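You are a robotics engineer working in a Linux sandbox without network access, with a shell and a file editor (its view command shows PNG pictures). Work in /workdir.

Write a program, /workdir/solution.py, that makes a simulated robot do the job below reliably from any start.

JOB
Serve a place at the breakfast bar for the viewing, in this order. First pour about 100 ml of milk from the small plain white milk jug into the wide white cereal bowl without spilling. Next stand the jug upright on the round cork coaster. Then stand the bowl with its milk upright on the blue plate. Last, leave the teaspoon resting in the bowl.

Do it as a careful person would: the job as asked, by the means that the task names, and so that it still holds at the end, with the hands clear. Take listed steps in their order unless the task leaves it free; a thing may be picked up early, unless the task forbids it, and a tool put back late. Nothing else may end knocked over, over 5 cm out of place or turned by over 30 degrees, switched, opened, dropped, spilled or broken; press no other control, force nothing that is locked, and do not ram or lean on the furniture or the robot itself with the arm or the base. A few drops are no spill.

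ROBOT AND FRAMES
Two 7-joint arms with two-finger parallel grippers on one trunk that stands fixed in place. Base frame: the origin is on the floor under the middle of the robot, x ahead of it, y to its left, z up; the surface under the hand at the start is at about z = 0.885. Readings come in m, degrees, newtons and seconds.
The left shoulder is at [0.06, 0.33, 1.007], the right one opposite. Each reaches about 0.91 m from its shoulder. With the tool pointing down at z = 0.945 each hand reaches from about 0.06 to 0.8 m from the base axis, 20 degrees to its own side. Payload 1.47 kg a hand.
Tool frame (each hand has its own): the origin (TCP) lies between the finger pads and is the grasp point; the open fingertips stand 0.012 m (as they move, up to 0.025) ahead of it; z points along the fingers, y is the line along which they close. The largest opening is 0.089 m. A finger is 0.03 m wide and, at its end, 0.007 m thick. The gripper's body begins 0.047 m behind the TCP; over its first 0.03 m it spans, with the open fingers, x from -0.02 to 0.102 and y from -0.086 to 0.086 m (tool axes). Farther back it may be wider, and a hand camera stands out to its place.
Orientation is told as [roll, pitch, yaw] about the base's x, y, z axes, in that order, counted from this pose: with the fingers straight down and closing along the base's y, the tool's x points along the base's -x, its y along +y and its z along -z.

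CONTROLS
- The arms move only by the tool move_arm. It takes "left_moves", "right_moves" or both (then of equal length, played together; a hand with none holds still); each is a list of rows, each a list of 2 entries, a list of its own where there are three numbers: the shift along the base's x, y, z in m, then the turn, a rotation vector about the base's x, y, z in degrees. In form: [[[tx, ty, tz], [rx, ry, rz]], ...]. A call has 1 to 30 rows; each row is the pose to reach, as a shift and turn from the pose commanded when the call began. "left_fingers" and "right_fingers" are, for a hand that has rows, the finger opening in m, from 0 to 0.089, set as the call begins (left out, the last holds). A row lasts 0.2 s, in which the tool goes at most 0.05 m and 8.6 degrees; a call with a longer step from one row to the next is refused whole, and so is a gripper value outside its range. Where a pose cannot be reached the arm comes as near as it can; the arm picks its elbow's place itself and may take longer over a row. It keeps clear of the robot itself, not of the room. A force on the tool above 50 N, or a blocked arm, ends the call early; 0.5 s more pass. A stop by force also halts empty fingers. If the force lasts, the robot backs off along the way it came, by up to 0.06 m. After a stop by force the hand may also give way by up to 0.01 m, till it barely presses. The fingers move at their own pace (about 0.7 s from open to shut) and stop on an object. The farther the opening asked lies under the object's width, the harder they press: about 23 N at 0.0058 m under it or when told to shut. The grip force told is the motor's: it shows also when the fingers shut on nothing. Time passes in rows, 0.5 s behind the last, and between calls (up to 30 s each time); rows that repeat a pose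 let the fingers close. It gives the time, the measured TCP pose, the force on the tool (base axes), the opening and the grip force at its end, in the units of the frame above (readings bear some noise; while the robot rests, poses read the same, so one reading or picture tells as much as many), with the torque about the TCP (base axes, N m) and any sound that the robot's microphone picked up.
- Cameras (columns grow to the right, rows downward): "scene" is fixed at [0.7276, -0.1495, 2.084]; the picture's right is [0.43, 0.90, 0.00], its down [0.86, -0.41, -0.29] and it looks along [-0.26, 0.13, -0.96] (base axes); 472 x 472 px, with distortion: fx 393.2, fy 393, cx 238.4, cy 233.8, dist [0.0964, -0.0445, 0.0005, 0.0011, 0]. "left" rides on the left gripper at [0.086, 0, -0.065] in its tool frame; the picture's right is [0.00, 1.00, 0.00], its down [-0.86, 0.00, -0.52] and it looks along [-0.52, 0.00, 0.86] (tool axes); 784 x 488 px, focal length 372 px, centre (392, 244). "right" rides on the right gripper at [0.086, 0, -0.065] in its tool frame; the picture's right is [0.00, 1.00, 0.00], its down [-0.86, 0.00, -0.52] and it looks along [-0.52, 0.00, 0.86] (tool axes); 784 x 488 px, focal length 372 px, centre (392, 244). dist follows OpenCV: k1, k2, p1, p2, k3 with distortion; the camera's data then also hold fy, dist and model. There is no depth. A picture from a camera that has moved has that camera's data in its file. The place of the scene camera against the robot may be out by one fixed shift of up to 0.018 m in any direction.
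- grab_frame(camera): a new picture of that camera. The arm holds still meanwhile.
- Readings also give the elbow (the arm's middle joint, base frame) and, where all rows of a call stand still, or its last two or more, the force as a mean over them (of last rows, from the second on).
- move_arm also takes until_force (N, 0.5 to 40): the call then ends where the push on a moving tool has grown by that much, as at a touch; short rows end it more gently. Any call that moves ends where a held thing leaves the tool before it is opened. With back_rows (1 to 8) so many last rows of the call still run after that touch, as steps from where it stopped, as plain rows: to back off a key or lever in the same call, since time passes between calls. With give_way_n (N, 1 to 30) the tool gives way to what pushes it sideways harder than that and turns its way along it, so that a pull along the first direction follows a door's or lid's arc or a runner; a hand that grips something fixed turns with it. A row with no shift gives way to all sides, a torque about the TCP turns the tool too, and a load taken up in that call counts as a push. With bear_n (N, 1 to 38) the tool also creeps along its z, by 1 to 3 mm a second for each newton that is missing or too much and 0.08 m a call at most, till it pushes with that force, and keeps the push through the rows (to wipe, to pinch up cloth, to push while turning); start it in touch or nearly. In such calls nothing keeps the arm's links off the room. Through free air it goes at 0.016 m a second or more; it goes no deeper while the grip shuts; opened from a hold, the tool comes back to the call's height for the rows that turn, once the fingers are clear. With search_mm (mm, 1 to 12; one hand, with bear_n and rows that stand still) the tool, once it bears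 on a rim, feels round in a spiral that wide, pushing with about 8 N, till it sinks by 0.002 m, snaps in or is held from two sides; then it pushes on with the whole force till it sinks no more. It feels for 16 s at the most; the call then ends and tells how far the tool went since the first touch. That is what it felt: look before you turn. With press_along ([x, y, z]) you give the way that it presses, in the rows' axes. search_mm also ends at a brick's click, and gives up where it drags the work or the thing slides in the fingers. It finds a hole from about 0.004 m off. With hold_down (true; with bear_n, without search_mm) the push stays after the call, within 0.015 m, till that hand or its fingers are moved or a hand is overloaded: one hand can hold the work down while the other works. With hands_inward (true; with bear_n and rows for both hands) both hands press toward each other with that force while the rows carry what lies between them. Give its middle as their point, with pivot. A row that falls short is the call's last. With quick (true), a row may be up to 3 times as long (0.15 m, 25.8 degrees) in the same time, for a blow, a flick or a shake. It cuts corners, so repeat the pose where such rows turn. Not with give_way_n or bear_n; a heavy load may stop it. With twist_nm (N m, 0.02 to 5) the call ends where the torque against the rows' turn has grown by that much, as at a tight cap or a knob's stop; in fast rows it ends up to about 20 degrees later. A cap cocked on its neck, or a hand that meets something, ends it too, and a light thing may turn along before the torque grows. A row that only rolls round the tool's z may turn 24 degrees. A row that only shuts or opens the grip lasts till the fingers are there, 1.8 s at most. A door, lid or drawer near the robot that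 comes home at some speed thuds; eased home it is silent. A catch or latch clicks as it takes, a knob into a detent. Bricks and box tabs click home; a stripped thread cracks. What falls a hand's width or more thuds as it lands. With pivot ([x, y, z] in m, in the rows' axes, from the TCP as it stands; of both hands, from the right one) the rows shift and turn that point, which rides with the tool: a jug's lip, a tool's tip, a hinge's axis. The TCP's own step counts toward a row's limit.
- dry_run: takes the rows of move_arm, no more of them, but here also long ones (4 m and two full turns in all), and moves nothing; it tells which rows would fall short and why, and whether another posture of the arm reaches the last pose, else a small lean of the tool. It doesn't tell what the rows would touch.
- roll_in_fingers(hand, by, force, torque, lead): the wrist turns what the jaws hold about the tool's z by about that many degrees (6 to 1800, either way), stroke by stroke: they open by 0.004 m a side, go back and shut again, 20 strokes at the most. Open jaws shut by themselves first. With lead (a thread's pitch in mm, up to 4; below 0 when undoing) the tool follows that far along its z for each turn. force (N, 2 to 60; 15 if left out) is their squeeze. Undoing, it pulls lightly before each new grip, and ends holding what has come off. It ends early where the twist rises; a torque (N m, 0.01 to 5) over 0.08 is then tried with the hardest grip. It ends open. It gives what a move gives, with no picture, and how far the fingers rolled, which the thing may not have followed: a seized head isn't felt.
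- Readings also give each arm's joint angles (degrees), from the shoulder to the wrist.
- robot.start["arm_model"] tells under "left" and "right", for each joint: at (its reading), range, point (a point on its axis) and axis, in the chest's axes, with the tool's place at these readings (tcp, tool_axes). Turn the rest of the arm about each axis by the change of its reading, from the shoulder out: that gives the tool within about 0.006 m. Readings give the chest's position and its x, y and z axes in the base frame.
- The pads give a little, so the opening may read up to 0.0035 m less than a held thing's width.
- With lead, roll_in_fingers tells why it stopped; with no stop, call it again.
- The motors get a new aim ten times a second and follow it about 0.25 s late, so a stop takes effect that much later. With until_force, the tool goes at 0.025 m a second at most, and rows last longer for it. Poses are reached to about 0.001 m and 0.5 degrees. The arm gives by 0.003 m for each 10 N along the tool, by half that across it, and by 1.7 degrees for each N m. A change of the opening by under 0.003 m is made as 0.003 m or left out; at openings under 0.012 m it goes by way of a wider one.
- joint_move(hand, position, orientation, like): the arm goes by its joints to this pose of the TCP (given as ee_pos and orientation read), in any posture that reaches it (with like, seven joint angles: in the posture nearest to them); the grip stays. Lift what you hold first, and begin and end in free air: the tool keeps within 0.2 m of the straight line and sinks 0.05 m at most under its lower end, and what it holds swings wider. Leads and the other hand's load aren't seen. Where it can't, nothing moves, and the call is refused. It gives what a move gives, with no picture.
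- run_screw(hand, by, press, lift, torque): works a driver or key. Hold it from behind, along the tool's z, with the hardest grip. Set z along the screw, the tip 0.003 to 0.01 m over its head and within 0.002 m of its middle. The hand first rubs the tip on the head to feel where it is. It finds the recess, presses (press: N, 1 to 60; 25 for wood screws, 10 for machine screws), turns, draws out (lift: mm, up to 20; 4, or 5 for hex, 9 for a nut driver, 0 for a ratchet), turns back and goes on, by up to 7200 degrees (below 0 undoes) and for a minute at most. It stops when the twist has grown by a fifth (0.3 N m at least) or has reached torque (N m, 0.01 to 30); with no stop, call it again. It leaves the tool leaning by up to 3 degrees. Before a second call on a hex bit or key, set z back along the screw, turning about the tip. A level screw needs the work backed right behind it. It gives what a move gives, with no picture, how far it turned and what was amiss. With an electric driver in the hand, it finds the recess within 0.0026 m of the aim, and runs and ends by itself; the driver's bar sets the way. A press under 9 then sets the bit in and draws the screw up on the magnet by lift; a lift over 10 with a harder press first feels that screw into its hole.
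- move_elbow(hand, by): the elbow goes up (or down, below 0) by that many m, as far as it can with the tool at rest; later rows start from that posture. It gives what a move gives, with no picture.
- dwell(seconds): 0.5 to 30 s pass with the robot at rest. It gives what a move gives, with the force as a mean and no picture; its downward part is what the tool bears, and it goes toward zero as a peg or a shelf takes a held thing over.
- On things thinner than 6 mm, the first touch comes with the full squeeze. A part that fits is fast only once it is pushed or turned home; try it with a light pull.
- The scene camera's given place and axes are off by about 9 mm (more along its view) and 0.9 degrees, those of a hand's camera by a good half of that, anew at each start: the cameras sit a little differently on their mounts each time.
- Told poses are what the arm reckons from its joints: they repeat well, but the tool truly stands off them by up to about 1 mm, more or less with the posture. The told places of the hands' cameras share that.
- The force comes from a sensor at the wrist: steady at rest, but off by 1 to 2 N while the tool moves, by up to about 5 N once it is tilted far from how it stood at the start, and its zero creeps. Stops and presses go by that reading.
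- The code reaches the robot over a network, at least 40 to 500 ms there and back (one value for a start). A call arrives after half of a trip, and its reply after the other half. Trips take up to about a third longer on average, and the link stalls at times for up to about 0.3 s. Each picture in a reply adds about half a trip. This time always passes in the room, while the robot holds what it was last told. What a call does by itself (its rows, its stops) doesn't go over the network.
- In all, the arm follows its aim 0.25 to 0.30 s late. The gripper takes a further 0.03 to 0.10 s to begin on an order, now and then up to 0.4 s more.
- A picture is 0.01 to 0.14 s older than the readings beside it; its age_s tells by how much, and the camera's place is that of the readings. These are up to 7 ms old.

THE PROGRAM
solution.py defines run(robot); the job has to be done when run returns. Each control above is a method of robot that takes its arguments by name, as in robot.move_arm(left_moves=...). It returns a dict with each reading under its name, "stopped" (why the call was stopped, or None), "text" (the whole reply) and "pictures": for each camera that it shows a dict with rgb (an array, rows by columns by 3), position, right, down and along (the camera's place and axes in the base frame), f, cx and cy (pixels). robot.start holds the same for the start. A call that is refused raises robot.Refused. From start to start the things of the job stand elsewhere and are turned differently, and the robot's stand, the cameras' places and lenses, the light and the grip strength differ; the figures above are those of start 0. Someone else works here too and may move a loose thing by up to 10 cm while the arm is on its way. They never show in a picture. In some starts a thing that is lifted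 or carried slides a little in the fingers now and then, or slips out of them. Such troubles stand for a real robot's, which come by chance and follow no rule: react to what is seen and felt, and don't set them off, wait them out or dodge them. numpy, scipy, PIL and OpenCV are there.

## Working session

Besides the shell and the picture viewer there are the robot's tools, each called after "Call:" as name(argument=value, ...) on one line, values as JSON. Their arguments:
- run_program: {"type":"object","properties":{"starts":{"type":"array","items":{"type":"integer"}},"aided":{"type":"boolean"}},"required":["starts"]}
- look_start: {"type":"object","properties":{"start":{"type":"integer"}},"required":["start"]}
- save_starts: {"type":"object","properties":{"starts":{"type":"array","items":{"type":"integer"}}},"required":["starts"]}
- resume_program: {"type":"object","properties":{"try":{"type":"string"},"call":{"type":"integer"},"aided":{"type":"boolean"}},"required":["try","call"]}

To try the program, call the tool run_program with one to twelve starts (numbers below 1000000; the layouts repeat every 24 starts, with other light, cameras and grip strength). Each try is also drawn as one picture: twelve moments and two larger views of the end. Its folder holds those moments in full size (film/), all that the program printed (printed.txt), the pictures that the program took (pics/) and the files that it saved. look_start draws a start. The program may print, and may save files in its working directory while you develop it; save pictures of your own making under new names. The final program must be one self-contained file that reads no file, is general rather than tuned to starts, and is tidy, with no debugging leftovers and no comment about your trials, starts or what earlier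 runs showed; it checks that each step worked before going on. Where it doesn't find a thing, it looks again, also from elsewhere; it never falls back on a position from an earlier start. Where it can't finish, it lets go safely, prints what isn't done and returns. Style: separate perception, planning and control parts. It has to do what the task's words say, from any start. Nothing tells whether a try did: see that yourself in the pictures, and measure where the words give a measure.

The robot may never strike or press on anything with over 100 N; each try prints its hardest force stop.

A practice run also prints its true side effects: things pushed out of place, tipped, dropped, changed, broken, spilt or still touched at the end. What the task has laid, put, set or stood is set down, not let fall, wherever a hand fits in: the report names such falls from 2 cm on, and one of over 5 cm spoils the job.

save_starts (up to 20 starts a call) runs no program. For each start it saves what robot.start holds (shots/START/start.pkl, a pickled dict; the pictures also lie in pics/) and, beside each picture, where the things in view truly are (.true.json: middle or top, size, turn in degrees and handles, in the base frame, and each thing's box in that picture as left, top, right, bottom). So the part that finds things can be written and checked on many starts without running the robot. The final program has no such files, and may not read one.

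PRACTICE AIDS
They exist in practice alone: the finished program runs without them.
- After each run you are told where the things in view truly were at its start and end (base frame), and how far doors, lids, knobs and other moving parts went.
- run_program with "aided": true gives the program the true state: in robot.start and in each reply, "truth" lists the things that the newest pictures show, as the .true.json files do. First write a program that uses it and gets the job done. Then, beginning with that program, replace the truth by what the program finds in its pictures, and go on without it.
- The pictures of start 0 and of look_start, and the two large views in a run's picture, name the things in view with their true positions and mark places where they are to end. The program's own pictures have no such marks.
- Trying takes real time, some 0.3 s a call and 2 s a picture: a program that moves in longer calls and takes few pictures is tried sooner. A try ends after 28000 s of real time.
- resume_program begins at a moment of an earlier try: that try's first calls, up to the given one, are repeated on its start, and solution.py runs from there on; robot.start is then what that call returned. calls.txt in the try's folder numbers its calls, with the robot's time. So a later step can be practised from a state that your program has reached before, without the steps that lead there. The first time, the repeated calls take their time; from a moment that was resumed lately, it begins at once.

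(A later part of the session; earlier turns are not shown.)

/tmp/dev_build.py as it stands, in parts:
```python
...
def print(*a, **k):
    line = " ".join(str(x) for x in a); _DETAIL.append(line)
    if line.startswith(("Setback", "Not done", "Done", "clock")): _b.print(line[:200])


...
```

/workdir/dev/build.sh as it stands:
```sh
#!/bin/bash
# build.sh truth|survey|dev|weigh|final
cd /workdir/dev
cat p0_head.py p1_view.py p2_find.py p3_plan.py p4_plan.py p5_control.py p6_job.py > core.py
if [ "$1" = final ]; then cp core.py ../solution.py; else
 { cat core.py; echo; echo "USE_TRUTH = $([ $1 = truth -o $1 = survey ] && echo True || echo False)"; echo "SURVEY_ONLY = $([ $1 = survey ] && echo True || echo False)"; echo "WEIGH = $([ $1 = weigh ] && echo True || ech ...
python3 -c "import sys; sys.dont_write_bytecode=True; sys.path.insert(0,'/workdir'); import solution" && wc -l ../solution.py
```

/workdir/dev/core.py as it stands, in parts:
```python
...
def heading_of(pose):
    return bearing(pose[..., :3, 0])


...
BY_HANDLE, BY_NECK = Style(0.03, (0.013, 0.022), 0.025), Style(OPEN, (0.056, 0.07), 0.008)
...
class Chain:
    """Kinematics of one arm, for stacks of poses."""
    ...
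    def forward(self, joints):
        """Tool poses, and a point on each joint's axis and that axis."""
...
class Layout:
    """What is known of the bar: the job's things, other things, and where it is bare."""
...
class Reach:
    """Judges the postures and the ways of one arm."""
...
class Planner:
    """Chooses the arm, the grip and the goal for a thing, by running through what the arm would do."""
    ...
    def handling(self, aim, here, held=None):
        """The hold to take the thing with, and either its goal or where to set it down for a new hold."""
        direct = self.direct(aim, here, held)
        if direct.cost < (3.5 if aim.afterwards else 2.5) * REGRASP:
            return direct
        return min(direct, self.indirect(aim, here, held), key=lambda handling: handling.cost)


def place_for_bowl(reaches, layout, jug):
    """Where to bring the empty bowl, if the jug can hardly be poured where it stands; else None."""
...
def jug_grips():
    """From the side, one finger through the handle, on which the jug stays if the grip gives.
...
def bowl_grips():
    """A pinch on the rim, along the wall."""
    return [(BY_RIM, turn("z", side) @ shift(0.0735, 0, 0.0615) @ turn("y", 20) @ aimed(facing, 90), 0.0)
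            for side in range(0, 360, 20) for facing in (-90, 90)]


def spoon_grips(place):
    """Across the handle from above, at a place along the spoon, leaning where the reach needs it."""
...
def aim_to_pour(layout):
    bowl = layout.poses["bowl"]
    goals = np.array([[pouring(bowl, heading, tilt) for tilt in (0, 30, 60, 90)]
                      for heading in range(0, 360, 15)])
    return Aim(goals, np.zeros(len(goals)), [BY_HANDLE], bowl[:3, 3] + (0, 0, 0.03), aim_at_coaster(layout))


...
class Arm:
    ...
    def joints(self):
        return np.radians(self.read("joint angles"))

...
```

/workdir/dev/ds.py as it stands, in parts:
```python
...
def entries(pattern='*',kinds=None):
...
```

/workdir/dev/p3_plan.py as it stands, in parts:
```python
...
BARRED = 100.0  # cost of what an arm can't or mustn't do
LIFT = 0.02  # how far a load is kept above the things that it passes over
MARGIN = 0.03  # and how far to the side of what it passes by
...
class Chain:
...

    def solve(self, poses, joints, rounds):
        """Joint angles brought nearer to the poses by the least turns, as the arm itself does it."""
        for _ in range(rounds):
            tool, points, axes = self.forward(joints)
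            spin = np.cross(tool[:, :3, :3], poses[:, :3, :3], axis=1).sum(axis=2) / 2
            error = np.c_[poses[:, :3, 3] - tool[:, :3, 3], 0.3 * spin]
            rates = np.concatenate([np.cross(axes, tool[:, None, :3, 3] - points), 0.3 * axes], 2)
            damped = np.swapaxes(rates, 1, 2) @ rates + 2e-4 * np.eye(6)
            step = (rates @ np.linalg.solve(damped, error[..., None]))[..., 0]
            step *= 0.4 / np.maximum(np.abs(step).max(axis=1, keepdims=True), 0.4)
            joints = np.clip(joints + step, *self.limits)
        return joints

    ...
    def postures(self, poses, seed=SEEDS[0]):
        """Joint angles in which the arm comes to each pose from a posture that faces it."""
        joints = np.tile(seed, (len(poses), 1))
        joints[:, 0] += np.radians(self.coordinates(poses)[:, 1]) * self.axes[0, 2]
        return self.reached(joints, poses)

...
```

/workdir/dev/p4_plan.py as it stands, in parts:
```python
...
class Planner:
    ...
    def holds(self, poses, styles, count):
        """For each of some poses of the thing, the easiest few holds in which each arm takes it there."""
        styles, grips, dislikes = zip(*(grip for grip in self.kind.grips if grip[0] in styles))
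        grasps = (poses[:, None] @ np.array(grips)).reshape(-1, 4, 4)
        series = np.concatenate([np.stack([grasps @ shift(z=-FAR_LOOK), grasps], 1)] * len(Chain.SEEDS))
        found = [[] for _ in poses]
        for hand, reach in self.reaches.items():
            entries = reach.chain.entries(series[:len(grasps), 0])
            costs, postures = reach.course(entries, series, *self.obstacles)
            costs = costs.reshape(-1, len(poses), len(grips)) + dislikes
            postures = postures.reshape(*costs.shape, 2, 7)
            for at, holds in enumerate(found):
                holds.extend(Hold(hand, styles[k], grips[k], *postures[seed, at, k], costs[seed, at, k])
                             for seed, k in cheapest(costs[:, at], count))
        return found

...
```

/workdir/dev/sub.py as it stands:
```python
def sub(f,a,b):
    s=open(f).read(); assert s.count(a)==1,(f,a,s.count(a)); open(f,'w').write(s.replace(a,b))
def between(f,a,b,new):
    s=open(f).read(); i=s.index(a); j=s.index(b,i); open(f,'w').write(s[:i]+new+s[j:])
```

```bash
cd /workdir/dev; ls ../runs | grep -E "start(166|214|22|142|118|94)$"; f=$(ls -d ../runs/*start166 | tail -1); grep -E "PLAN|FAIL|Setback|BOWL|way " $f/detail.txt | cut -c1-200; cat ds.py; cat t_pl.py
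```

```text
030_start22
032_start22
039_start94
043_start118
048_start142
053_start166
055_start214
[10] t=21 PLAN jug right pitch 12 skew 90 cost 9.1 goal (0.5413,-0.3116,0.978) h-105
   [24] way 0.73/0.59 s103.0 foot mm [ 47  65  63  52  48  48  48  48  48  25  25 100] [ 43  80 -45  22 -35  52  88]
   [24] FAIL no way there
Setback: right hand to [ 0.38 -0.36  1.05]: no way there
[25] t=66 PLAN jug right pitch 24 skew 90 cost 27.8 stop (0.6900,-0.1600,0.885) h-150
   [25] way 0.29/0.18 s103.0 foot mm [49 66 75 83 81 75 58 34 25 25 25 25] [ 43  80 -45  22 -35  51  88]
   [25] FAIL no way there
Setback: right hand to [ 0.75 -0.14  0.98]: no way there
[26] t=67 PLAN jug right pitch 24 skew 90 cost 45.1 stop (0.6900,-0.1600,0.885) h-150
   [26] way 0.17/0.18 s103.0 foot mm [25 25 25 25 25 25 25 25 25 25 25 25] [ 43  82 -45  22 -36  51  90]
   [26] FAIL no way there
Setback: right hand to [ 0.75 -0.14  0.98]: no way there
[27] t=69 PLAN jug right pitch 24 skew 90 cost 65.1 stop (0.6900,-0.1600,0.885) h-150
   [27] way 0.17/0.18 s103.0 foot mm [25 25 25 25 25 25 25 25 25 25 25 25] [ 43  82 -45  22 -36  51  90]
   [27] FAIL no way there
Setback: right hand to [ 0.75 -0.14  0.98]: no way there
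[28] t=71 PLAN jug right pitch 24 skew 90 cost 85.1 stop (0.6900,-0.1600,0.885) h-150
   [28] way 0.17/0.18 s103.0 foot mm [25 25 25 25 25 25 25 25 25 25 25 25] [ 43  82 -45  22 -36  51  90]
   [28] FAIL no way there
Setback: right hand to [ 0.75 -0.14  0.98]: no way there
   [29] way 0.17/0.18 s103.0 foot mm [25 25 25 25 25 25 25 25 25 25 25 25] [ 43  82 -45  22 -36  51  90]
   [32] way 0.34/0.15 s81.4 foot mm [26 26 26 25 25 25 25 25 25 25 25 25] [ 54  65 -55  68 -32  72  99]
Setback: no way to handle the jug
[46] t=102 PLAN jug right pitch 18 skew 90 cost 5.1 goal (0.4760,-0.3202,0.978) h-60
   [62] way 0.37/0.38 s2.1 foot mm [48 70 88 88 88 88 88 88 88 88 88 99] [  31  -33  -76  129 -146  -48   82]
[66] t=141 PLAN jug right pitch 11 skew 88 cost 2.9 goal (0.4796,-0.3214,0.977) h-60
   [68] way 0.22/0.20 s1.4 foot mm [105  95  94  94  93  93  93  93  92  92  92  92] [  55  -74  -74  159 -149    7   72]
   [81] way 0.21/0.19 s1.7 foot mm [ 91  91  91  91  91  91  91  91  91  92  92 104] [  23  -34  -68  134 -146  -44   77]
   [84] way 0.21/0.19 s1.5 foot mm [104  93  93  93  92  92  92  92  92  92  92  92] [  54  -74  -72  162 -146   11   70]
   [97] way 0.21/0.19 s1.8 foot mm [ 91  91  91  91  91  91  91  91  91  92  92 104] [  22  -32  -67  134 -143  -45   74]
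   [100] way 0.21/0.19 s1.5 foot mm [104  93  92  92  92  92  92  92  92  92  92  92] [  54  -75  -73  162 -145   11   68]
   [113] way 0.21/0.19 s1.8 foot mm [ 91  90  90  90  90  90  90  91  91  91  92 104] [  21  -32  -67  134 -143  -45   74]
[116] t=233 PLAN jug right pitch 12 skew 86 cost 1.4 goal (0.8131,-0.2310,0.911) h-105
   [116] way 0.37/0.39 s1.4 foot mm [104 104 104 104 104 104 104 104 104 104 104 104] [ 15   6   7 114 -77  36  89]
[119] t=241 PLAN jug right pitch 11 skew 82 cost 1.1 goal (0.8157,-0.2313,0.911) h-105
   [121] way 0.22/0.16 s1.0 foot mm [107  73  45  31  31  31  31  31  31  31  31  31] [  19   43    1   79 -109   46  112]
[136] t=265 PLAN bowl right pitch 70 skew -80 cost 0.3 goal (0.4950,0.0190,0.918) h60
   [151] way 0.44/0.38 s0.2 foot mm [20 20 20 20 35 48 48 48 48 48 48 33] [ 34   6  20 111 -24  61  -5]
[167] t=324 PLAN spoon left pitch 80 skew 90 cost 3.4 goal (0.5598,0.2590,0.910) h-104
   [181] way 0.11/0.11 s0.8 foot mm [15 15 15 15 15 15 15 15 15 23 23 25] [ 35   1 -29 124   3  45  80]
   [183] way 0.26/0.22 s0.8 foot mm [ 25  27  43  57  75  94 101 101 101 101 101 101] [ 45   1 -13 111  -4  58 110]
import glob,pickle,os,sys,time,json
import numpy as np,cv2
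from util import loadpic
NAMES = {"jug": "milk jug", "bowl": "cereal bowl", "coaster": "coaster", "plate": "side plate", "spoon": "teaspoon"}
def load_core():
    g={}
    exec(''.join(open(f'/workdir/dev/{p}.py').read() for p in ['p0_head','p1_view','p2_find','p3_plan','p4_plan']),g); return g
globals().update(load_core())
np.set_printoptions(precision=4,suppress=True,linewidth=170)
def pics(run):
    return [x for x in sorted(glob.glob(run+'/pics/*.png'),key=lambda p:int(os.path.basename(p).split('_')[0])) if '/000_' not in x]
def entries(pattern='*',kinds=None):
    for run in sorted(glob.glob('/workdir/runs/'+pattern)):
        if not os.path.exists(run+'/log.pkl'): continue
        P=pics(run)
        for e in pickle.load(open(run+'/log.pkl','rb')):
            if kinds and e['kind'] not in kinds: continue
            e['run']=run; e['name']=os.path.basename(run)
            if 'n' in e:
                if e['n']>len(P): continue
                e['file']=P[e['n']-1]
            yield e
def view_of(e):
    v=View(loadpic(e['file']),e['corr']); v.clear=cv2.imdecode(e['clear'],0); v.file=e['file']; return v
def true_pose(name,t):
    if name == "jug":
        return standing(t["centre"], t["foot_top_z"][0], t["yaw"] + 180) @ shift(0.0175)
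    return standing(t["centre"], BAR if name in ("plate", "coaster") else t["foot_top_z"][0], t["yaw"] if name == "spoon" else 0)
def draw(v,items,file=None):
    im=cv2.cvtColor(loadpic(v.file)['rgb'],cv2.COLOR_RGB2BGR).copy()
    im[v.clear==0]=im[v.clear==0]//2+np.array([40,0,0],np.uint8)
    for pts,col in items:
        for p in v.pixels(pts): cv2.circle(im,(int(round(p[0]*8)),int(round(p[1]*8))),8,col,-1,cv2.LINE_AA,3)
    return im
def sheet(ims,out,cols=3,scale=0.65):
    ims=[cv2.resize(i,None,fx=scale,fy=scale,interpolation=cv2.INTER_AREA) for i in ims]
    h=max(i.shape[0] for i in ims); w=max(i.shape[1] for i in ims)
    S=np.zeros((h*((len(ims)+cols-1)//cols),w*cols,3),np.uint8)
    for k,i in enumerate(ims):
        if i.ndim==2: i=cv2.cvtColor(i,cv2.COLOR_GRAY2BGR)
        S[k//cols*h:k//cols*h+i.shape[0],k%cols*w:k%cols*w+i.shape[1]]=i
    cv2.imwrite('/workdir/pics/'+out,S)
def crop(v,c,half,pts=(),size=240,stretch=True,text=''):
    im=cv2.cvtColor(loadpic(v.file)['rgb'],cv2.COLOR_RGB2BGR)
    p=v.pixels(c); r=half/v.grain(c); k=size/2/r
    M=np.array([[k,0,size/2-k*p[0]],[0,k,size/2-k*p[1]]]); o=cv2.warpAffine(im,M,(size,size),flags=cv2.INTER_CUBIC)
    if stretch:
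        m=cv2.warpAffine(v.clear,M,(size,size))>0; lo,hi=np.percentile(o[m],[10,99]) if m.any() else (0,255); o=np.clip((o-lo*.9)*255/(hi-lo*.9),0,255).astype(np.uint8).copy()
    for P,col in pts:
        for q in (v.pixels(P) if P.shape[1]==3 else P)@M[:,:2].T+M[:,2]: cv2.circle(o,tuple(np.round(q).astype(int)),0,col,-1)
    cv2.putText(o,text,(2,12),0,.42,(0,0,255),1)
    return o

def last_of(e,name,noise=0.002):
    if len(e['args'])==2: return e['args']
    c,half,foot=e['args']; t=e['truth'].get(NAMES[name]); rng=np.random.default_rng(e['n'])
    h=heading_of(true_pose(name,t))+rng.normal()*2 if t and half<.5 else 0
    return standing(c+rng.normal(size=2)*noise*(half<.5),foot,h),half
from t_hand import *
from PIL import Image
rows=[]
for s,h in [(1,'left'),(19,'right'),(37,'left'),(25,'left'),(30,'right')]:
    d=pickle.load(open(f'../shots/{s}/start.pkl','rb')); T=truth(s)
    c=calibrate_camera(View(d['pictures'][h]),toolpose(d,h)); v=View(d['pictures'][h],c.pose)
    p=Plan(v,T['side plate']['centre'],0.15,0.913,0.0009)
    rgb=v.sample(d['pictures'][h]['rgb'],v.pixels(np.dstack([p.xy,np.full(p.xy.shape[:2],0.913)])))
    w=np.dstack([np.clip(128+p.warmth*250,0,255).astype(np.uint8)]*3)
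    n=w.shape[0]//2
    for im in (w,rgb):
        for a in range(0,360,15): cv2.circle(im,(int(n+.0935/.0009*np.cos(np.radians(a))),int(n+.0935/.0009*np.sin(np.radians(a)))),1,(255,0,0),-1)
    rows.append(np.vstack([rgb,w]))
Image.fromarray(np.hstack(rows)).save('../pics/r.png')
```

```bash
cd /workdir/dev; export OMP_NUM_THREADS=1 OPENBLAS_NUM_THREADS=1; cat > t_166.py <<'E'
from ds import *
Kind=namedtuple('Kind','name grips')
K={'jug':Kind('jug',jug_grips()),'bowl':Kind('bowl',bowl_grips()),'spoon':Kind('spoon',spoon_grips(-0.013))}
for pat,s in (('053_start166',22),('048_start142',22),('043_start118',22),('039_start94',22)):
    e=next(entries(pat,['plan']))
    d=pickle.load(open(f'../shots/{s}/start.pkl','rb')); C={h:Chain(d,h) for h in('left','right')}
    R={'left':Reach(C['left'],C['right'].shoulder),'right':Reach(C['right'],C['left'].shoulder)}
    L=Layout(e['poses'],e['clutter'],e['bare'])
    print(pat,e['thing'],L.poses['jug'][:2,3],heading_of(L.poses['jug']))
    t=time.time(); pl=place_for_bowl(R,L,K['jug']); print(' bowl',None if pl is None else pl[:2,3])
    if pl is not None: L.poses['bowl']=pl
    p=Planner(R,L,K['jug']).handling(aim_to_pour(L),L.poses['jug']); h=p.hold
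    print(' ',h.hand,h.style is BY_HANDLE,round(p.cost,1),p.stopover is not None,np.linalg.norm(C[h.hand].forward(h.joints[None])[1][0,4]-C[h.hand].shoulder),np.degrees(h.joints).round(),round(time.time()-t))
E
python3 t_166.py
```

```text
053_start166 jug [ 0.8091 -0.0429] -114.2550141907198
 bowl None
  right True 9.1 False 0.6455255268509555 [ 48.  78. -46.  35. -39.  46.  96.] 1
048_start142 jug [ 0.8081 -0.0402] -117.1626625385742
 bowl None
  right False 9.1 True 0.5808748255315241 [ -4.  45.  33.  76.  -1.  21. -31.] 13
043_start118 jug [ 0.8115 -0.0438] -114.91073298479395
 bowl None
  right False 9.2 True 0.5860216980425563 [ -5.  47.  34.  74.   1.  23. -35.] 14
039_start94 bowl [ 0.8127 -0.0428] -116.32188771552256
 bowl None
  right False 9.1 True 0.5855306868973005 [ -5.  47.  34.  74.  -1.  22. -32.] 15
```

```bash
cd /workdir/dev; export OMP_NUM_THREADS=1 OPENBLAS_NUM_THREADS=1; python3 - <<'E'
from sub import *
sub('p3_plan.py','''    def solve(self, poses, joints, rounds):''','''    def stretch(self, joints):
        """How far the wrist is from the shoulder."""
        return np.linalg.norm(self.forward(joints)[1][:, 4] - self.shoulder, axis=1)

    def solve(self, poses, joints, rounds):''')
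sub('p3_plan.py','''LIFT = 0.02  # how far''','''GRASPING_STRETCH = 0.64  # leaves the arm some play to follow what it sees
LIFT = 0.02  # how far''')
sub('p4_plan.py','''            costs = costs.reshape(-1, len(poses), len(grips)) + dislikes
''','''            costs += BARRED * (reach.chain.stretch(postures[:, -1]) > GRASPING_STRETCH)
            costs = costs.reshape(-1, len(poses), len(grips)) + dislikes
''')
E
python3 t_166.py; time python3 t_plan.py p.png > /tmp/plan_after.txt; diff <(sort -n /tmp/plan_before.txt | sed 's/ [0-9]*s$//') <(sort -n /tmp/plan_after.txt| sed 's/ [0-9]*s$//') | cut -c1-260
```

```text
053_start166 jug [ 0.8091 -0.0429] -114.2550141907198
 bowl [ 0.65 -0.32]
  left True 8.2 True 0.5838991769308176 [ 20.  54.  -4.  75. -28. -16.  27.] 17
048_start142 jug [ 0.8081 -0.0402] -117.1626625385742
 bowl None
  right False 9.1 True 0.5808748255315241 [ -4.  45.  33.  76.  -1.  21. -31.] 12
043_start118 jug [ 0.8115 -0.0438] -114.91073298479395
 bowl None
  right False 9.2 True 0.5860216980425563 [ -5.  47.  34.  74.   1.  23. -35.] 13
039_start94 bowl [ 0.8127 -0.0428] -116.32188771552256
 bowl None
  right False 9.1 True 0.5855306868973005 [ -5.  47.  34.  74.  -1.  22. -32.] 12
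real	1m25.767s
user	2m28.318s
sys	0m1.095s
```

```bash
cd /workdir/dev; ./build.sh dev; awk 'length>110 {print FILENAME": "FNR}' p?_*.py
```

```text
2356 ../solution.py
```

Call:
run_program(starts=[166,212,116,119,214,190], aided=true)

```text
start 166: the program ran to its end; ended at 462 s after 230 calls; force stops 0; side effects: none; picture: runs/056_start166/film.png
truly, at the start (base frame, m): milk jug middle [0.821, -0.028, 0.935], turned 65.0 degrees; cereal bowl middle [0.525, -0.397, 0.919], turned -161.0 degrees; coaster middle [0.82, -0.234, 0.888], turned -36.0 degrees; side plate middle [0.5, 0.015, 0.903], turned -90.0 degrees; teaspoon middle [0.585, 0.367, 0.892], turned -83.0 degrees; round place mat middle [0.5, 0.705, 0.887], turned -90.0 degrees; teacup middle [0.745, 0.46, 0.92], turned 110.0 degrees; tap lever middle [0.79, 0.594, 0.966], turned to 0.0 degrees (shut 0.0, open 50.0); washing-up liquid pump middle [0.738, 0.78, 1.043], slid to -0.0 (shut 0.0, open 0.013)
truly, at the end (base frame, m): milk jug middle [0.82, -0.218, 0.941], turned 65.0 degrees; cereal bowl middle [0.499, 0.016, 0.932], turned -114.0 degrees; coaster middle [0.82, -0.234, 0.888], turned -36.0 degrees; side plate middle [0.5, 0.015, 0.903], turned -90.0 degrees; teaspoon middle [0.507, 0.047, 0.947], turned -89.0 degrees
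truly, parts that move: tap lever turns from 0 (shut) to 50 (open) degrees: 0 at the start, 0 to 0 on the way, 0 at the end; washing-up liquid pump slides from 0 (shut) to 13 (open) mm: -0 at the start, -0 to -0 on the way, -0 at the end
Done, with about 92 ml of milk in the bowl
[bowl] [L8stop] gj15.7 [h6] gj13.2 held@14:turn14 [h6] ml0/0.12 gj12.3 r113w4 ml10/0.50 [R3] [R2] [h2] ml10/0.55 r22w101 ml92/0.89 [h1] gj15.1 close-spoon@46:0.08 nopick spoon@47:moved64 nopick pick7 gs6.7 streak0.26
clock 462.3 calls 230 pics 53 cpu 70

start 212: the program ran to its end; ended at 507 s after 265 calls; force stops 0; side effects: none; picture: runs/056_start212/film.png
truly, at the start (base frame, m): milk jug middle [0.858, 0.072, 0.935], turned 40.0 degrees; cereal bowl middle [0.481, -0.354, 0.919], turned 141.0 degrees; coaster middle [0.7, -0.341, 0.888], turned 16.0 degrees; side plate middle [0.45, 0.015, 0.903], turned -90.0 degrees; teaspoon middle [0.514, 0.36, 0.892], turned 161.0 degrees; dinner plate middle [0.45, 0.015, 0.899], turned -90.0 degrees; round place mat middle [0.45, 0.015, 0.886], turned -90.0 degrees
truly, at the end (base frame, m): milk jug middle [0.704, -0.324, 0.941], turned 62.0 degrees; cereal bowl middle [0.451, 0.015, 0.932], turned -175.0 degrees; coaster middle [0.7, -0.341, 0.888], turned 16.0 degrees; side plate middle [0.45, 0.015, 0.903], turned -90.0 degrees; teaspoon middle [0.454, 0.047, 0.946], turned -99.0 degrees
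truly, parts that move: tap lever turns from 0 (shut) to 50 (open) degrees: 0 at the start, 0 to 0 on the way, 0 at the end; washing-up liquid pump slides from 0 (shut) to 13 (open) mm: -0 at the start, -0 to -0 on the way, -0 at the end
Setback: left hand to [0.83 0.29 1.32]: out of reach
Done, with about 98 ml of milk in the bowl
spoon@6:miss0.37 swing41 spoon@7:miss0.36 FAIL swing40 [R11stop] [L4] gj14.4 held@20:turn13 [h3] [h3] ml0/0.11 gj13.9 r125w0 ml0/0.15 slid [h3] gj12.7 ml0/0.18 r35w36 ml89/0.88 gj12.0 slid [h4] ml89/0.87 [R5] [L4] gj12.7 held@40:turn21 [h5] ml89/0.88 r25w13 ml98/0.88 [h4] pick7 streak0.25
clock 506.5 calls 265 pics 62 cpu 80

start 116: the program ran to its end; ended at 358 s after 175 calls; force stops 0; side effects: none; picture: runs/056_start116/film.png
truly, at the start (base frame, m): milk jug middle [0.858, 0.072, 0.935], turned 40.0 degrees; cereal bowl middle [0.481, -0.354, 0.919], turned 141.0 degrees; coaster middle [0.7, -0.341, 0.888], turned 16.0 degrees; side plate middle [0.45, 0.015, 0.903], turned -90.0 degrees; teaspoon middle [0.514, 0.36, 0.892], turned 161.0 degrees; round place mat middle [0.45, 0.705, 0.887], turned -90.0 degrees; teacup middle [0.695, 0.46, 0.92], turned 110.0 degrees; tap lever middle [0.74, 0.594, 0.966], turned to 0.0 degrees (shut 0.0, open 50.0); washing-up liquid pump middle [0.688, 0.78, 1.043], slid to -0.0 (shut 0.0, open 0.013)
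truly, at the end (base frame, m): milk jug middle [0.7, -0.326, 0.941], turned 72.0 degrees; cereal bowl middle [0.451, 0.014, 0.932], turned -160.0 degrees; coaster middle [0.7, -0.341, 0.888], turned 16.0 degrees; side plate middle [0.45, 0.015, 0.903], turned -90.0 degrees; teaspoon middle [0.456, 0.048, 0.946], turned -100.0 degrees
truly, parts that move: tap lever turns from 0 (shut) to 50 (open) degrees: 0 at the start, 0 to 0 on the way, 0 at the end; washing-up liquid pump slides from 0 (shut) to 13 (open) mm: -0 at the start, -0 to -0 on the way, -0 at the end
Done, with about 100 ml of milk in the bowl
swing38 spoon@7:miss0.35 spoon@8:moved21 [R11stop] [L4] ml0/0.11 r125w0 ml14/0.85 r38w86 ml100/0.91 [h2] pick7 streak0.35
clock 357.8 calls 175 pics 41 cpu 52

start 119: the program ran to its end; ended at 344 s after 185 calls; force stops 0; side effects: none; picture: runs/056_start119/film.png
truly, at the start (base frame, m): milk jug middle [0.875, -0.189, 0.935], turned -71.0 degrees; cereal bowl middle [0.291, -0.057, 0.919], turned -46.0 degrees; coaster middle [0.711, -0.427, 0.888], turned 59.0 degrees; side plate middle [0.647, 0.152, 0.903], turned -135.0 degrees; teaspoon middle [0.771, 0.473, 0.892], turned 148.0 degrees
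truly, at the end (base frame, m): milk jug middle [0.72, -0.445, 0.941], turned -41.0 degrees; cereal bowl middle [0.648, 0.15, 0.932], turned 15.0 degrees; coaster middle [0.711, -0.427, 0.888], turned 59.0 degrees; side plate middle [0.647, 0.152, 0.903], turned -135.0 degrees; teaspoon middle [0.66, 0.179, 0.946], turned -114.0 degrees
Done, with about 94 ml of milk in the bowl
spoon@6:miss0.43 spoon@7:miss0.30 [R4] ml0/0.14 r126w0 ml12/0.76 slid [h3] ml12/0.80 r38w153 ml94/0.89 [h1] close-bowl@31:0.50 close-spoon@38:-0.02 nopick spoon@39:moved59 nopick pick7 streak0.25
clock 343.9 calls 185 pics 45 cpu 50

start 214: the program ran to its end; ended at 280 s after 144 calls; force stops 0; side effects: none; picture: runs/056_start214/film.png
truly, at the start (base frame, m): milk jug middle [0.821, -0.028, 0.935], turned 65.0 degrees; cereal bowl middle [0.525, -0.397, 0.919], turned -161.0 degrees; coaster middle [0.82, -0.234, 0.888], turned -36.0 degrees; side plate middle [0.5, 0.015, 0.903], turned -90.0 degrees; teaspoon middle [0.585, 0.367, 0.892], turned -83.0 degrees; dinner plate middle [0.5, 0.015, 0.899], turned -90.0 degrees; round place mat middle [0.5, 0.015, 0.886], turned -90.0 degrees
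truly, at the end (base frame, m): milk jug middle [0.808, -0.223, 0.941], turned 91.0 degrees; cereal bowl middle [0.5, 0.014, 0.932], turned -101.0 degrees; coaster middle [0.82, -0.234, 0.888], turned -36.0 degrees; side plate middle [0.5, 0.015, 0.903], turned -90.0 degrees; teaspoon middle [0.506, 0.047, 0.946], turned -106.0 degrees
Done, with about 94 ml of milk in the bowl
[L8stop] held@9:turn15 [h10] ml0/0.09 r124w16 ml10/0.76 r35w92 ml94/0.89 [h7] pick7 streak0.43
clock 279.9 calls 144 pics 33 cpu 43

start 190: the program ran to its end; ended at 415 s after 185 calls; force stops 0; side effects: none; picture: runs/056_start190/film.png
truly, at the start (base frame, m): milk jug middle [0.821, -0.028, 0.935], turned 65.0 degrees; cereal bowl middle [0.525, -0.397, 0.919], turned -161.0 degrees; coaster middle [0.82, -0.234, 0.888], turned -36.0 degrees; side plate middle [0.5, 0.015, 0.903], turned -90.0 degrees; teaspoon middle [0.585, 0.367, 0.892], turned -83.0 degrees; dinner plate middle [0.5, 0.015, 0.899], turned -90.0 degrees; round place mat middle [0.5, 0.015, 0.886], turned -90.0 degrees
truly, at the end (base frame, m): milk jug middle [0.819, -0.219, 0.941], turned 86.0 degrees; cereal bowl middle [0.501, 0.015, 0.932], turned -103.0 degrees; coaster middle [0.82, -0.234, 0.888], turned -36.0 degrees; side plate middle [0.5, 0.015, 0.903], turned -90.0 degrees; teaspoon middle [0.509, 0.046, 0.946], turned -105.0 degrees
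Done, with about 100 ml of milk in the bowl
[bowl] [R9stop] [bowl] [R4] [h3] ml0/0.16 gj15.1 r125w5 ml12/0.86 r37w82 ml100/0.92 [h1] gb12.1 pick7 streak0.33
clock 414.7 calls 185 pics 42 cpu 70
```

```bash
cd /workdir/runs; head -40 056_start212/detail.txt | cut -c1-330; echo; head -24 056_start116/detail.txt | cut -c1-200; echo; head -20 056_start119/detail.txt | cut -c1-200; echo;  grep -E "PLAN|BOWL|GAP|way " 056_start190/detail.txt | cut -c1-200
```

```text
   [2] SWING [ 17.   0.   3.  73. -12.  73.  20.] [8.7, 0.4, 11.6, 72.7, -12.4, 73.2, 20.5]
   [7] SWING [ 17.   0.   3.  73. -12.  73.  20.] [8.2, 0.2, 12.0, 73.0, -12.2, 73.0, 20.3]
   [10] pic1 jug:  (0.8445,0.0592,0.885) h-142 s0.79 d261 err [-0.1 -1.6  0.1] -2
   [10] pic3 jug:  (0.8405,0.0618,0.885) h-139 s0.82 d256 err [-4.1  1.   0.1] 1
   [10] pic3 bowl:  (0.4789,-0.3523,0.885) h0 s0.70 d517 err [-2.1  1.7  0.1] 0
   [10] pic4 bowl:  (0.4771,-0.3512,0.885) h0 s0.76 d516 err [-3.9  2.8 -0.1] 0
   [10] pic1 coaster:  (0.6996,-0.3423,0.885) h0 s0.98 d502 err [-0.4 -1.3  0. ] 0
   [10] pic3 coaster:  (0.6963,-0.3375,0.885) h0 s0.99 d497 err [-3.7  3.5  0. ] 0
   [10] pic1 plate:  (0.4492,0.0115,0.885) h0 s0.99 d205 err [-0.8 -3.5  0. ] 0
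   [10] pic2 plate:  (0.4506,0.0110,0.885) h0 s0.99 d204 err [ 0.6 -4.   0. ] 0
   [10] pic3 plate:  (0.4455,0.0176,0.885) h0 s0.97 d203 err [-4.5  2.6  0. ] 0
   [10] pic4 plate:  (0.4464,0.0182,0.885) h0 s0.99 d202 err [-3.6  3.2  0. ] 0
   [12] pic5 spoon:  (0.8818,0.2851,0.885) h-98 s0.56 d312 err [367.8 -74.9   0. ] 101
   [14] pic6 spoon: MISS (0.5190,0.3553,0.885) h162 s0.37 d6 err [ 5.  -4.7  0. ] 1
   [15] SWING [-15.  44.   0.   3.  -0.  97.   0.] [-15.6, 22.1, 0.9, 43.6, -0.5, 78.1, 0.2]
   [16] pic7 spoon: MISS (0.8730,0.4543,0.885) h99 s0.36 d110 err [359.   94.3   0. ] -62
   REFUSED joint_move it found no way there; nothing moved
   REFUSED joint_move it found no way there; nothing moved
   REFUSED joint_move it found no way there; nothing moved
   DRY left hand would fall short: row 3, 4, 5, 6, 7, 8, 9, 10, 11, 12, 13, 14, 15, 16 (row 3: the arm is stretched; short by 0.016 m and 1.0 degrees; no clear posture reaches the last pose from here)
   [20] FAIL out of reach
   [20] SWING [ 3. 52.  0.  3. -0. 85.  0.] [-15.6, 22.1, 0.9, 43.6, -0.5, 78.1, 0.2]
Setback: left hand to [0.83 0.29 1.32]: out of reach
   [21] SWING [ 9. -4.  2. 78. -6. 70. 10.] [0.3, -3.9, 9.2, 78.1, -5.3, 70.3, 10.0]
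   [29] pic8 jug:  (0.8443,0.0584,0.885) h-139 s0.84 d261 err [-0.3 -2.3  0.1] 1
   [29] pic10 jug:  (0.8403,0.0620,0.885) h-142 s0.82 d256 err [-4.3  1.2  0. ] -2
   [29] pic11 bowl:  (0.4769,-0.3506,0.885) h0 s0.81 d515 err [-4.1  3.4 -0.2] 0
   [29] pic10 coaster:  (0.6962,-0.3364,0.885) h0 s1.00 d496 err [-3.8  4.6  0. ] 0
   [29] pic8 plate:  (0.4485,0.0107,0.885) h0 s0.97 d206 err [-1.5 -4.3  0. ] 0
   [29] pic9 plate:  (0.4494,0.0097,0.885) h0 s0.99 d206 err [-0.6 -5.3  0. ] 0
   [29] pic10 plate:  (0.4452,0.0171,0.885) h0 s0.99 d204 err [-4.8  2.1  0. ] 0
   [29] pic11 plate:  (0.4463,0.0169,0.885) h0 s0.98 d203 err [-3.7  1.9  0. ] 0
   [29] pic8 spoon:  (0.5126,0.3580,0.885) h161 s0.55 d226 err [-1.4 -2.   0. ] -0
   [29] pic10 spoon:  (0.5077,0.3639,0.885) h159 s0.75 d233 err [-6.3  3.9  0. ] -2
   map 136 419
[29] t=59 PLAN jug right pitch 33 skew 180 cost 10.7 stop (0.7700,-0.0400,0.885) h-105
   [32] pic12 jug:  (0.8427,0.0597,0.885) h-139 s0.79 d2 err [-1.9 -1.1  0.2] 1
   [34] pic13 jug:  (0.8434,0.0598,0.885) h-139 s0.78 d1 err [-1.2 -1.   0.4] 1
   [37] pic14 close jug 0.76 d0.4 true-exp [-1.6  0.1 -0.4] -1 tilt 0
   [39] pic15 close jug 0.72 d0.7 true-exp [-1.6  0.1 -0.4] -1 tilt 0

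   [2] SWING [ 17.   0.   3.  73. -12.  73.  20.] [-1.3, 0.4, 21.6, 72.8, -12.4, 73.1, 20.3]
   [10] pic1 jug:  (0.8427,0.0582,0.885) h-142 s0.79 d259 err [-1.9 -2.5  0. ] -2
   [10] pic3 jug:  (0.8430,0.0643,0.885) h-139 s0.87 d258 err [-1.6  3.5  0.1] 1
   [10] pic3 bowl:  (0.4803,-0.3517,0.885) h0 s0.73 d516 err [-0.7  2.3 -0. ] 0
   [10] pic4 bowl:  (0.4795,-0.3514,0.885) h0 s0.80 d516 err [-1.5  2.6  0.2] 0
   [10] pic1 coaster:  (0.6976,-0.3436,0.885) h0 s0.98 d503 err [-2.4 -2.6  0. ] 0
   [10] pic3 coaster:  (0.6985,-0.3367,0.885) h0 s1.00 d497 err [-1.5  4.3  0. ] 0
   [10] pic1 plate:  (0.4469,0.0104,0.885) h0 s0.97 d207 err [-3.1 -4.6  0. ] 0
   [10] pic2 plate:  (0.4483,0.0106,0.885) h0 s0.99 d206 err [-1.7 -4.4  0. ] 0
   [10] pic3 plate:  (0.4464,0.0189,0.885) h0 s0.99 d202 err [-3.6  3.9  0. ] 0
   [10] pic4 plate:  (0.4487,0.0195,0.885) h0 s0.99 d200 err [-1.3  4.5  0. ] 0
   [12] pic5 spoon:  (0.5310,0.3618,0.885) h161 s0.89 d223 err [17.   1.8  0. ] 0
   [14] pic6 spoon:  (0.5103,0.3575,0.885) h161 s0.52 d2 err [-3.7 -2.5  0. ] -0
   REFUSED joint_move it found no way there; nothing moved
   REFUSED joint_move it found no way there; nothing moved
   [19] SWING [ 5. 35.  0. 22. -0. 87.  0.] [13.3, 37.6, -37.9, 20.1, 30.8, 89.2, -5.2]
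   [20] pic7 spoon: MISS (0.7948,0.1791,0.885) h4 s0.35 d113 err [ 280.8 -180.9    0. ] -157
   [22] pic8 spoon:  (0.5109,0.3571,0.885) h161 s0.55 d21 err [-3.1 -2.9  0. ] -0
   map 117 376
[22] t=52 PLAN jug right pitch 33 skew 180 cost 11.0 stop (0.7700,-0.0400,0.885) h-105
   [26] pic9 jug:  (0.8428,0.0607,0.885) h-139 s0.81 d4 err [-1.8 -0.1  0.4] 1
   [28] pic10 jug:  (0.8434,0.0606,0.886) h-139 s0.80 d1 err [-1.2 -0.1  0.8] 1
   [31] pic11 close jug 0.80 d0.1 true-exp [-1.   0.7 -0.8] -1 tilt 0
   [33] pic12 close jug 0.77 d0.5 true-exp [-1.   0.7 -0.8] -1 tilt 0

   [10] pic1 jug:  (0.8657,-0.1729,0.885) h109 s0.78 d418 err [-3.6 -0.4 -0.1] 0
   [10] pic3 jug:  (0.8664,-0.1718,0.885) h111 s0.83 d418 err [-2.9  0.7  0.1] 2
   [10] pic2 bowl:  (0.2872,-0.0597,0.885) h0 s0.81 d377 err [-3.8 -2.7  0.1] 0
   [10] pic4 bowl:  (0.2857,-0.0582,0.885) h0 s0.93 d377 err [-5.3 -1.2  0.4] 0
   [10] pic3 coaster:  (0.7083,-0.4252,0.885) h0 s1.00 d585 err [-2.7  1.8  0. ] 0
   [10] pic1 plate:  (0.6435,0.1500,0.885) h0 s0.99 d44 err [-3.5 -2.   0. ] 0
   [10] pic3 plate:  (0.6436,0.1526,0.885) h0 s0.99 d44 err [-3.4  0.6  0. ] 0
   [14] pic6 spoon: MISS (0.7650,0.4723,0.885) h149 s0.43 d1 err [-6.  -0.7  0. ] 1
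   [17] pic7 spoon: MISS (-0.4249,-0.0740,0.885) h44 s0.30 d214 err [-1195.9  -547.      0. ] -104
   [27] pic8 spoon:  (0.7666,0.4708,0.885) h147 s0.53 d361 err [-4.4 -2.2  0. ] -1
   map 28 1072
[27] t=67 PLAN jug right pitch 18 skew -90 cost 3.7 goal (0.3688,-0.0359,0.978) h-165
   [31] pic12 jug:  (0.8686,-0.1724,0.885) h110 s0.93 d2 err [-0.7  0.   0.1] 1
   [33] pic13 jug:  (0.8689,-0.1726,0.886) h110 s0.91 d0 err [-0.4 -0.1  0.5] 1
   [37] pic14 close jug 0.88 d0.6 true-exp [-0.  -0.4 -0.5] -1 tilt 0
   [39] pic15 close jug 0.78 d0.7 true-exp [-0.  -0.4 -0.5] -1 tilt 0
   [40] shut gap 0.0163 force 27.8 F [-0.5, 0.8, 3.2] z 0.9511
   [41] way 0.64/0.57 s2.4 foot mm [25 25 25 25 25 25 25 25 25 33 74 98] [-116   63  122  147    9   69  -84]
   [45] pic16 in hand s0.83 turn [ 0.  4. -2.] tilt 15 true 16
   pic16 held jug tilt 16/15 off [-5.  9. -9.] gap 0.0156

BOWL to (0.5900,-0.3200,0.885) h0
[10] t=23 PLAN bowl right pitch 70 skew -80 cost 0.2 goal (0.5900,-0.3200,0.905) h15
   [23] way 0.10/0.08 s0.1 foot mm [22 20 20 20 20 20 20 20 20 20 20 20] [ 10   5   7 113 -23  61   3]
[30] t=90 PLAN jug right pitch 43 skew 160 cost 8.6 stop (0.8115,-0.0446,0.885) h-105
BOWL to (0.6900,-0.3000,0.885) h0
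[48] t=134 PLAN bowl right pitch 70 skew -80 cost 0.2 goal (0.6900,-0.3000,0.905) h30
[52] t=147 PLAN jug right pitch 18 skew 90 cost 4.0 goal (0.5896,-0.2363,0.979) h-90
   [67] way 0.56/0.51 s2.2 foot mm [25 25 25 25 25 25 72 89 89 89 89 97] [ 120   48 -151  157  -92  -44   91]
[71] t=191 PLAN jug right pitch 16 skew 86 cost 3.2 goal (0.5670,-0.2387,0.978) h-75
   [71] way 0.04/0.02 s1.8 foot mm [ 96  96  97  98  98  99  99 100 100 101 101 102] [ 116   34 -156  154  -92  -53   65]
   [74] way 0.22/0.19 s1.6 foot mm [104  95  95  94  94  94  93  93  93  93  93  93] [ 108   39 -106  155  -28  -52   47]
   [76] GAP ('jug', 0.0157) -> 0.0151
   [87] way 0.21/0.20 s1.6 foot mm [ 92  92  92  92  92  92  93  93  93  93  93 102] [ 104   33 -147  153  -91  -60   63]
   [90] way 0.22/0.20 s1.3 foot mm [102  94  94  93  93  93  93  93  93  93  93  93] [ 106   44 -106  154  -32  -54   53]
   [103] way 0.21/0.20 s1.5 foot mm [ 91  91  91  91  91  91  91  91  92  92  92 102] [  98   35 -143  153  -89  -64   63]
[106] t=259 PLAN jug right pitch 17 skew 88 cost 1.5 goal (0.8167,-0.2341,0.911) h-90
   [106] way 0.25/0.24 s1.3 foot mm [103 102 102 102 102 102 102 102 102 102 102 102] [ 90  13 -90 124 -70  -7  76]
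   [109] way 0.21/0.17 s0.7 foot mm [102  87  87  87  87  81  66  50  34  31  31  31] [ 58  66 -75  95 -29 -28  82]
[124] t=288 PLAN bowl right pitch 70 skew -60 cost 0.2 goal (0.4979,0.0158,0.918) h45
   [139] way 0.38/0.32 s0.1 foot mm [20 20 23 48 48 48 48 48 48 48 48 33] [ 43   3   9 114 -22  57 -12]
   [141] GAP ('bowl', 0.0115) -> 0.0121
[155] t=352 PLAN spoon left pitch 80 skew 90 cost 3.2 goal (0.5599,0.2568,0.910) h-104
   [169] way 0.11/0.11 s0.8 foot mm [15 15 15 15 15 15 15 15 16 23 23 25] [ 31   1 -25 123   2  46  81]
   [171] way 0.26/0.22 s0.8 foot mm [ 25  27  43  58  76  95 102 102 102 102 102 102] [ 41   2  -9 109  -4  60 111]
```

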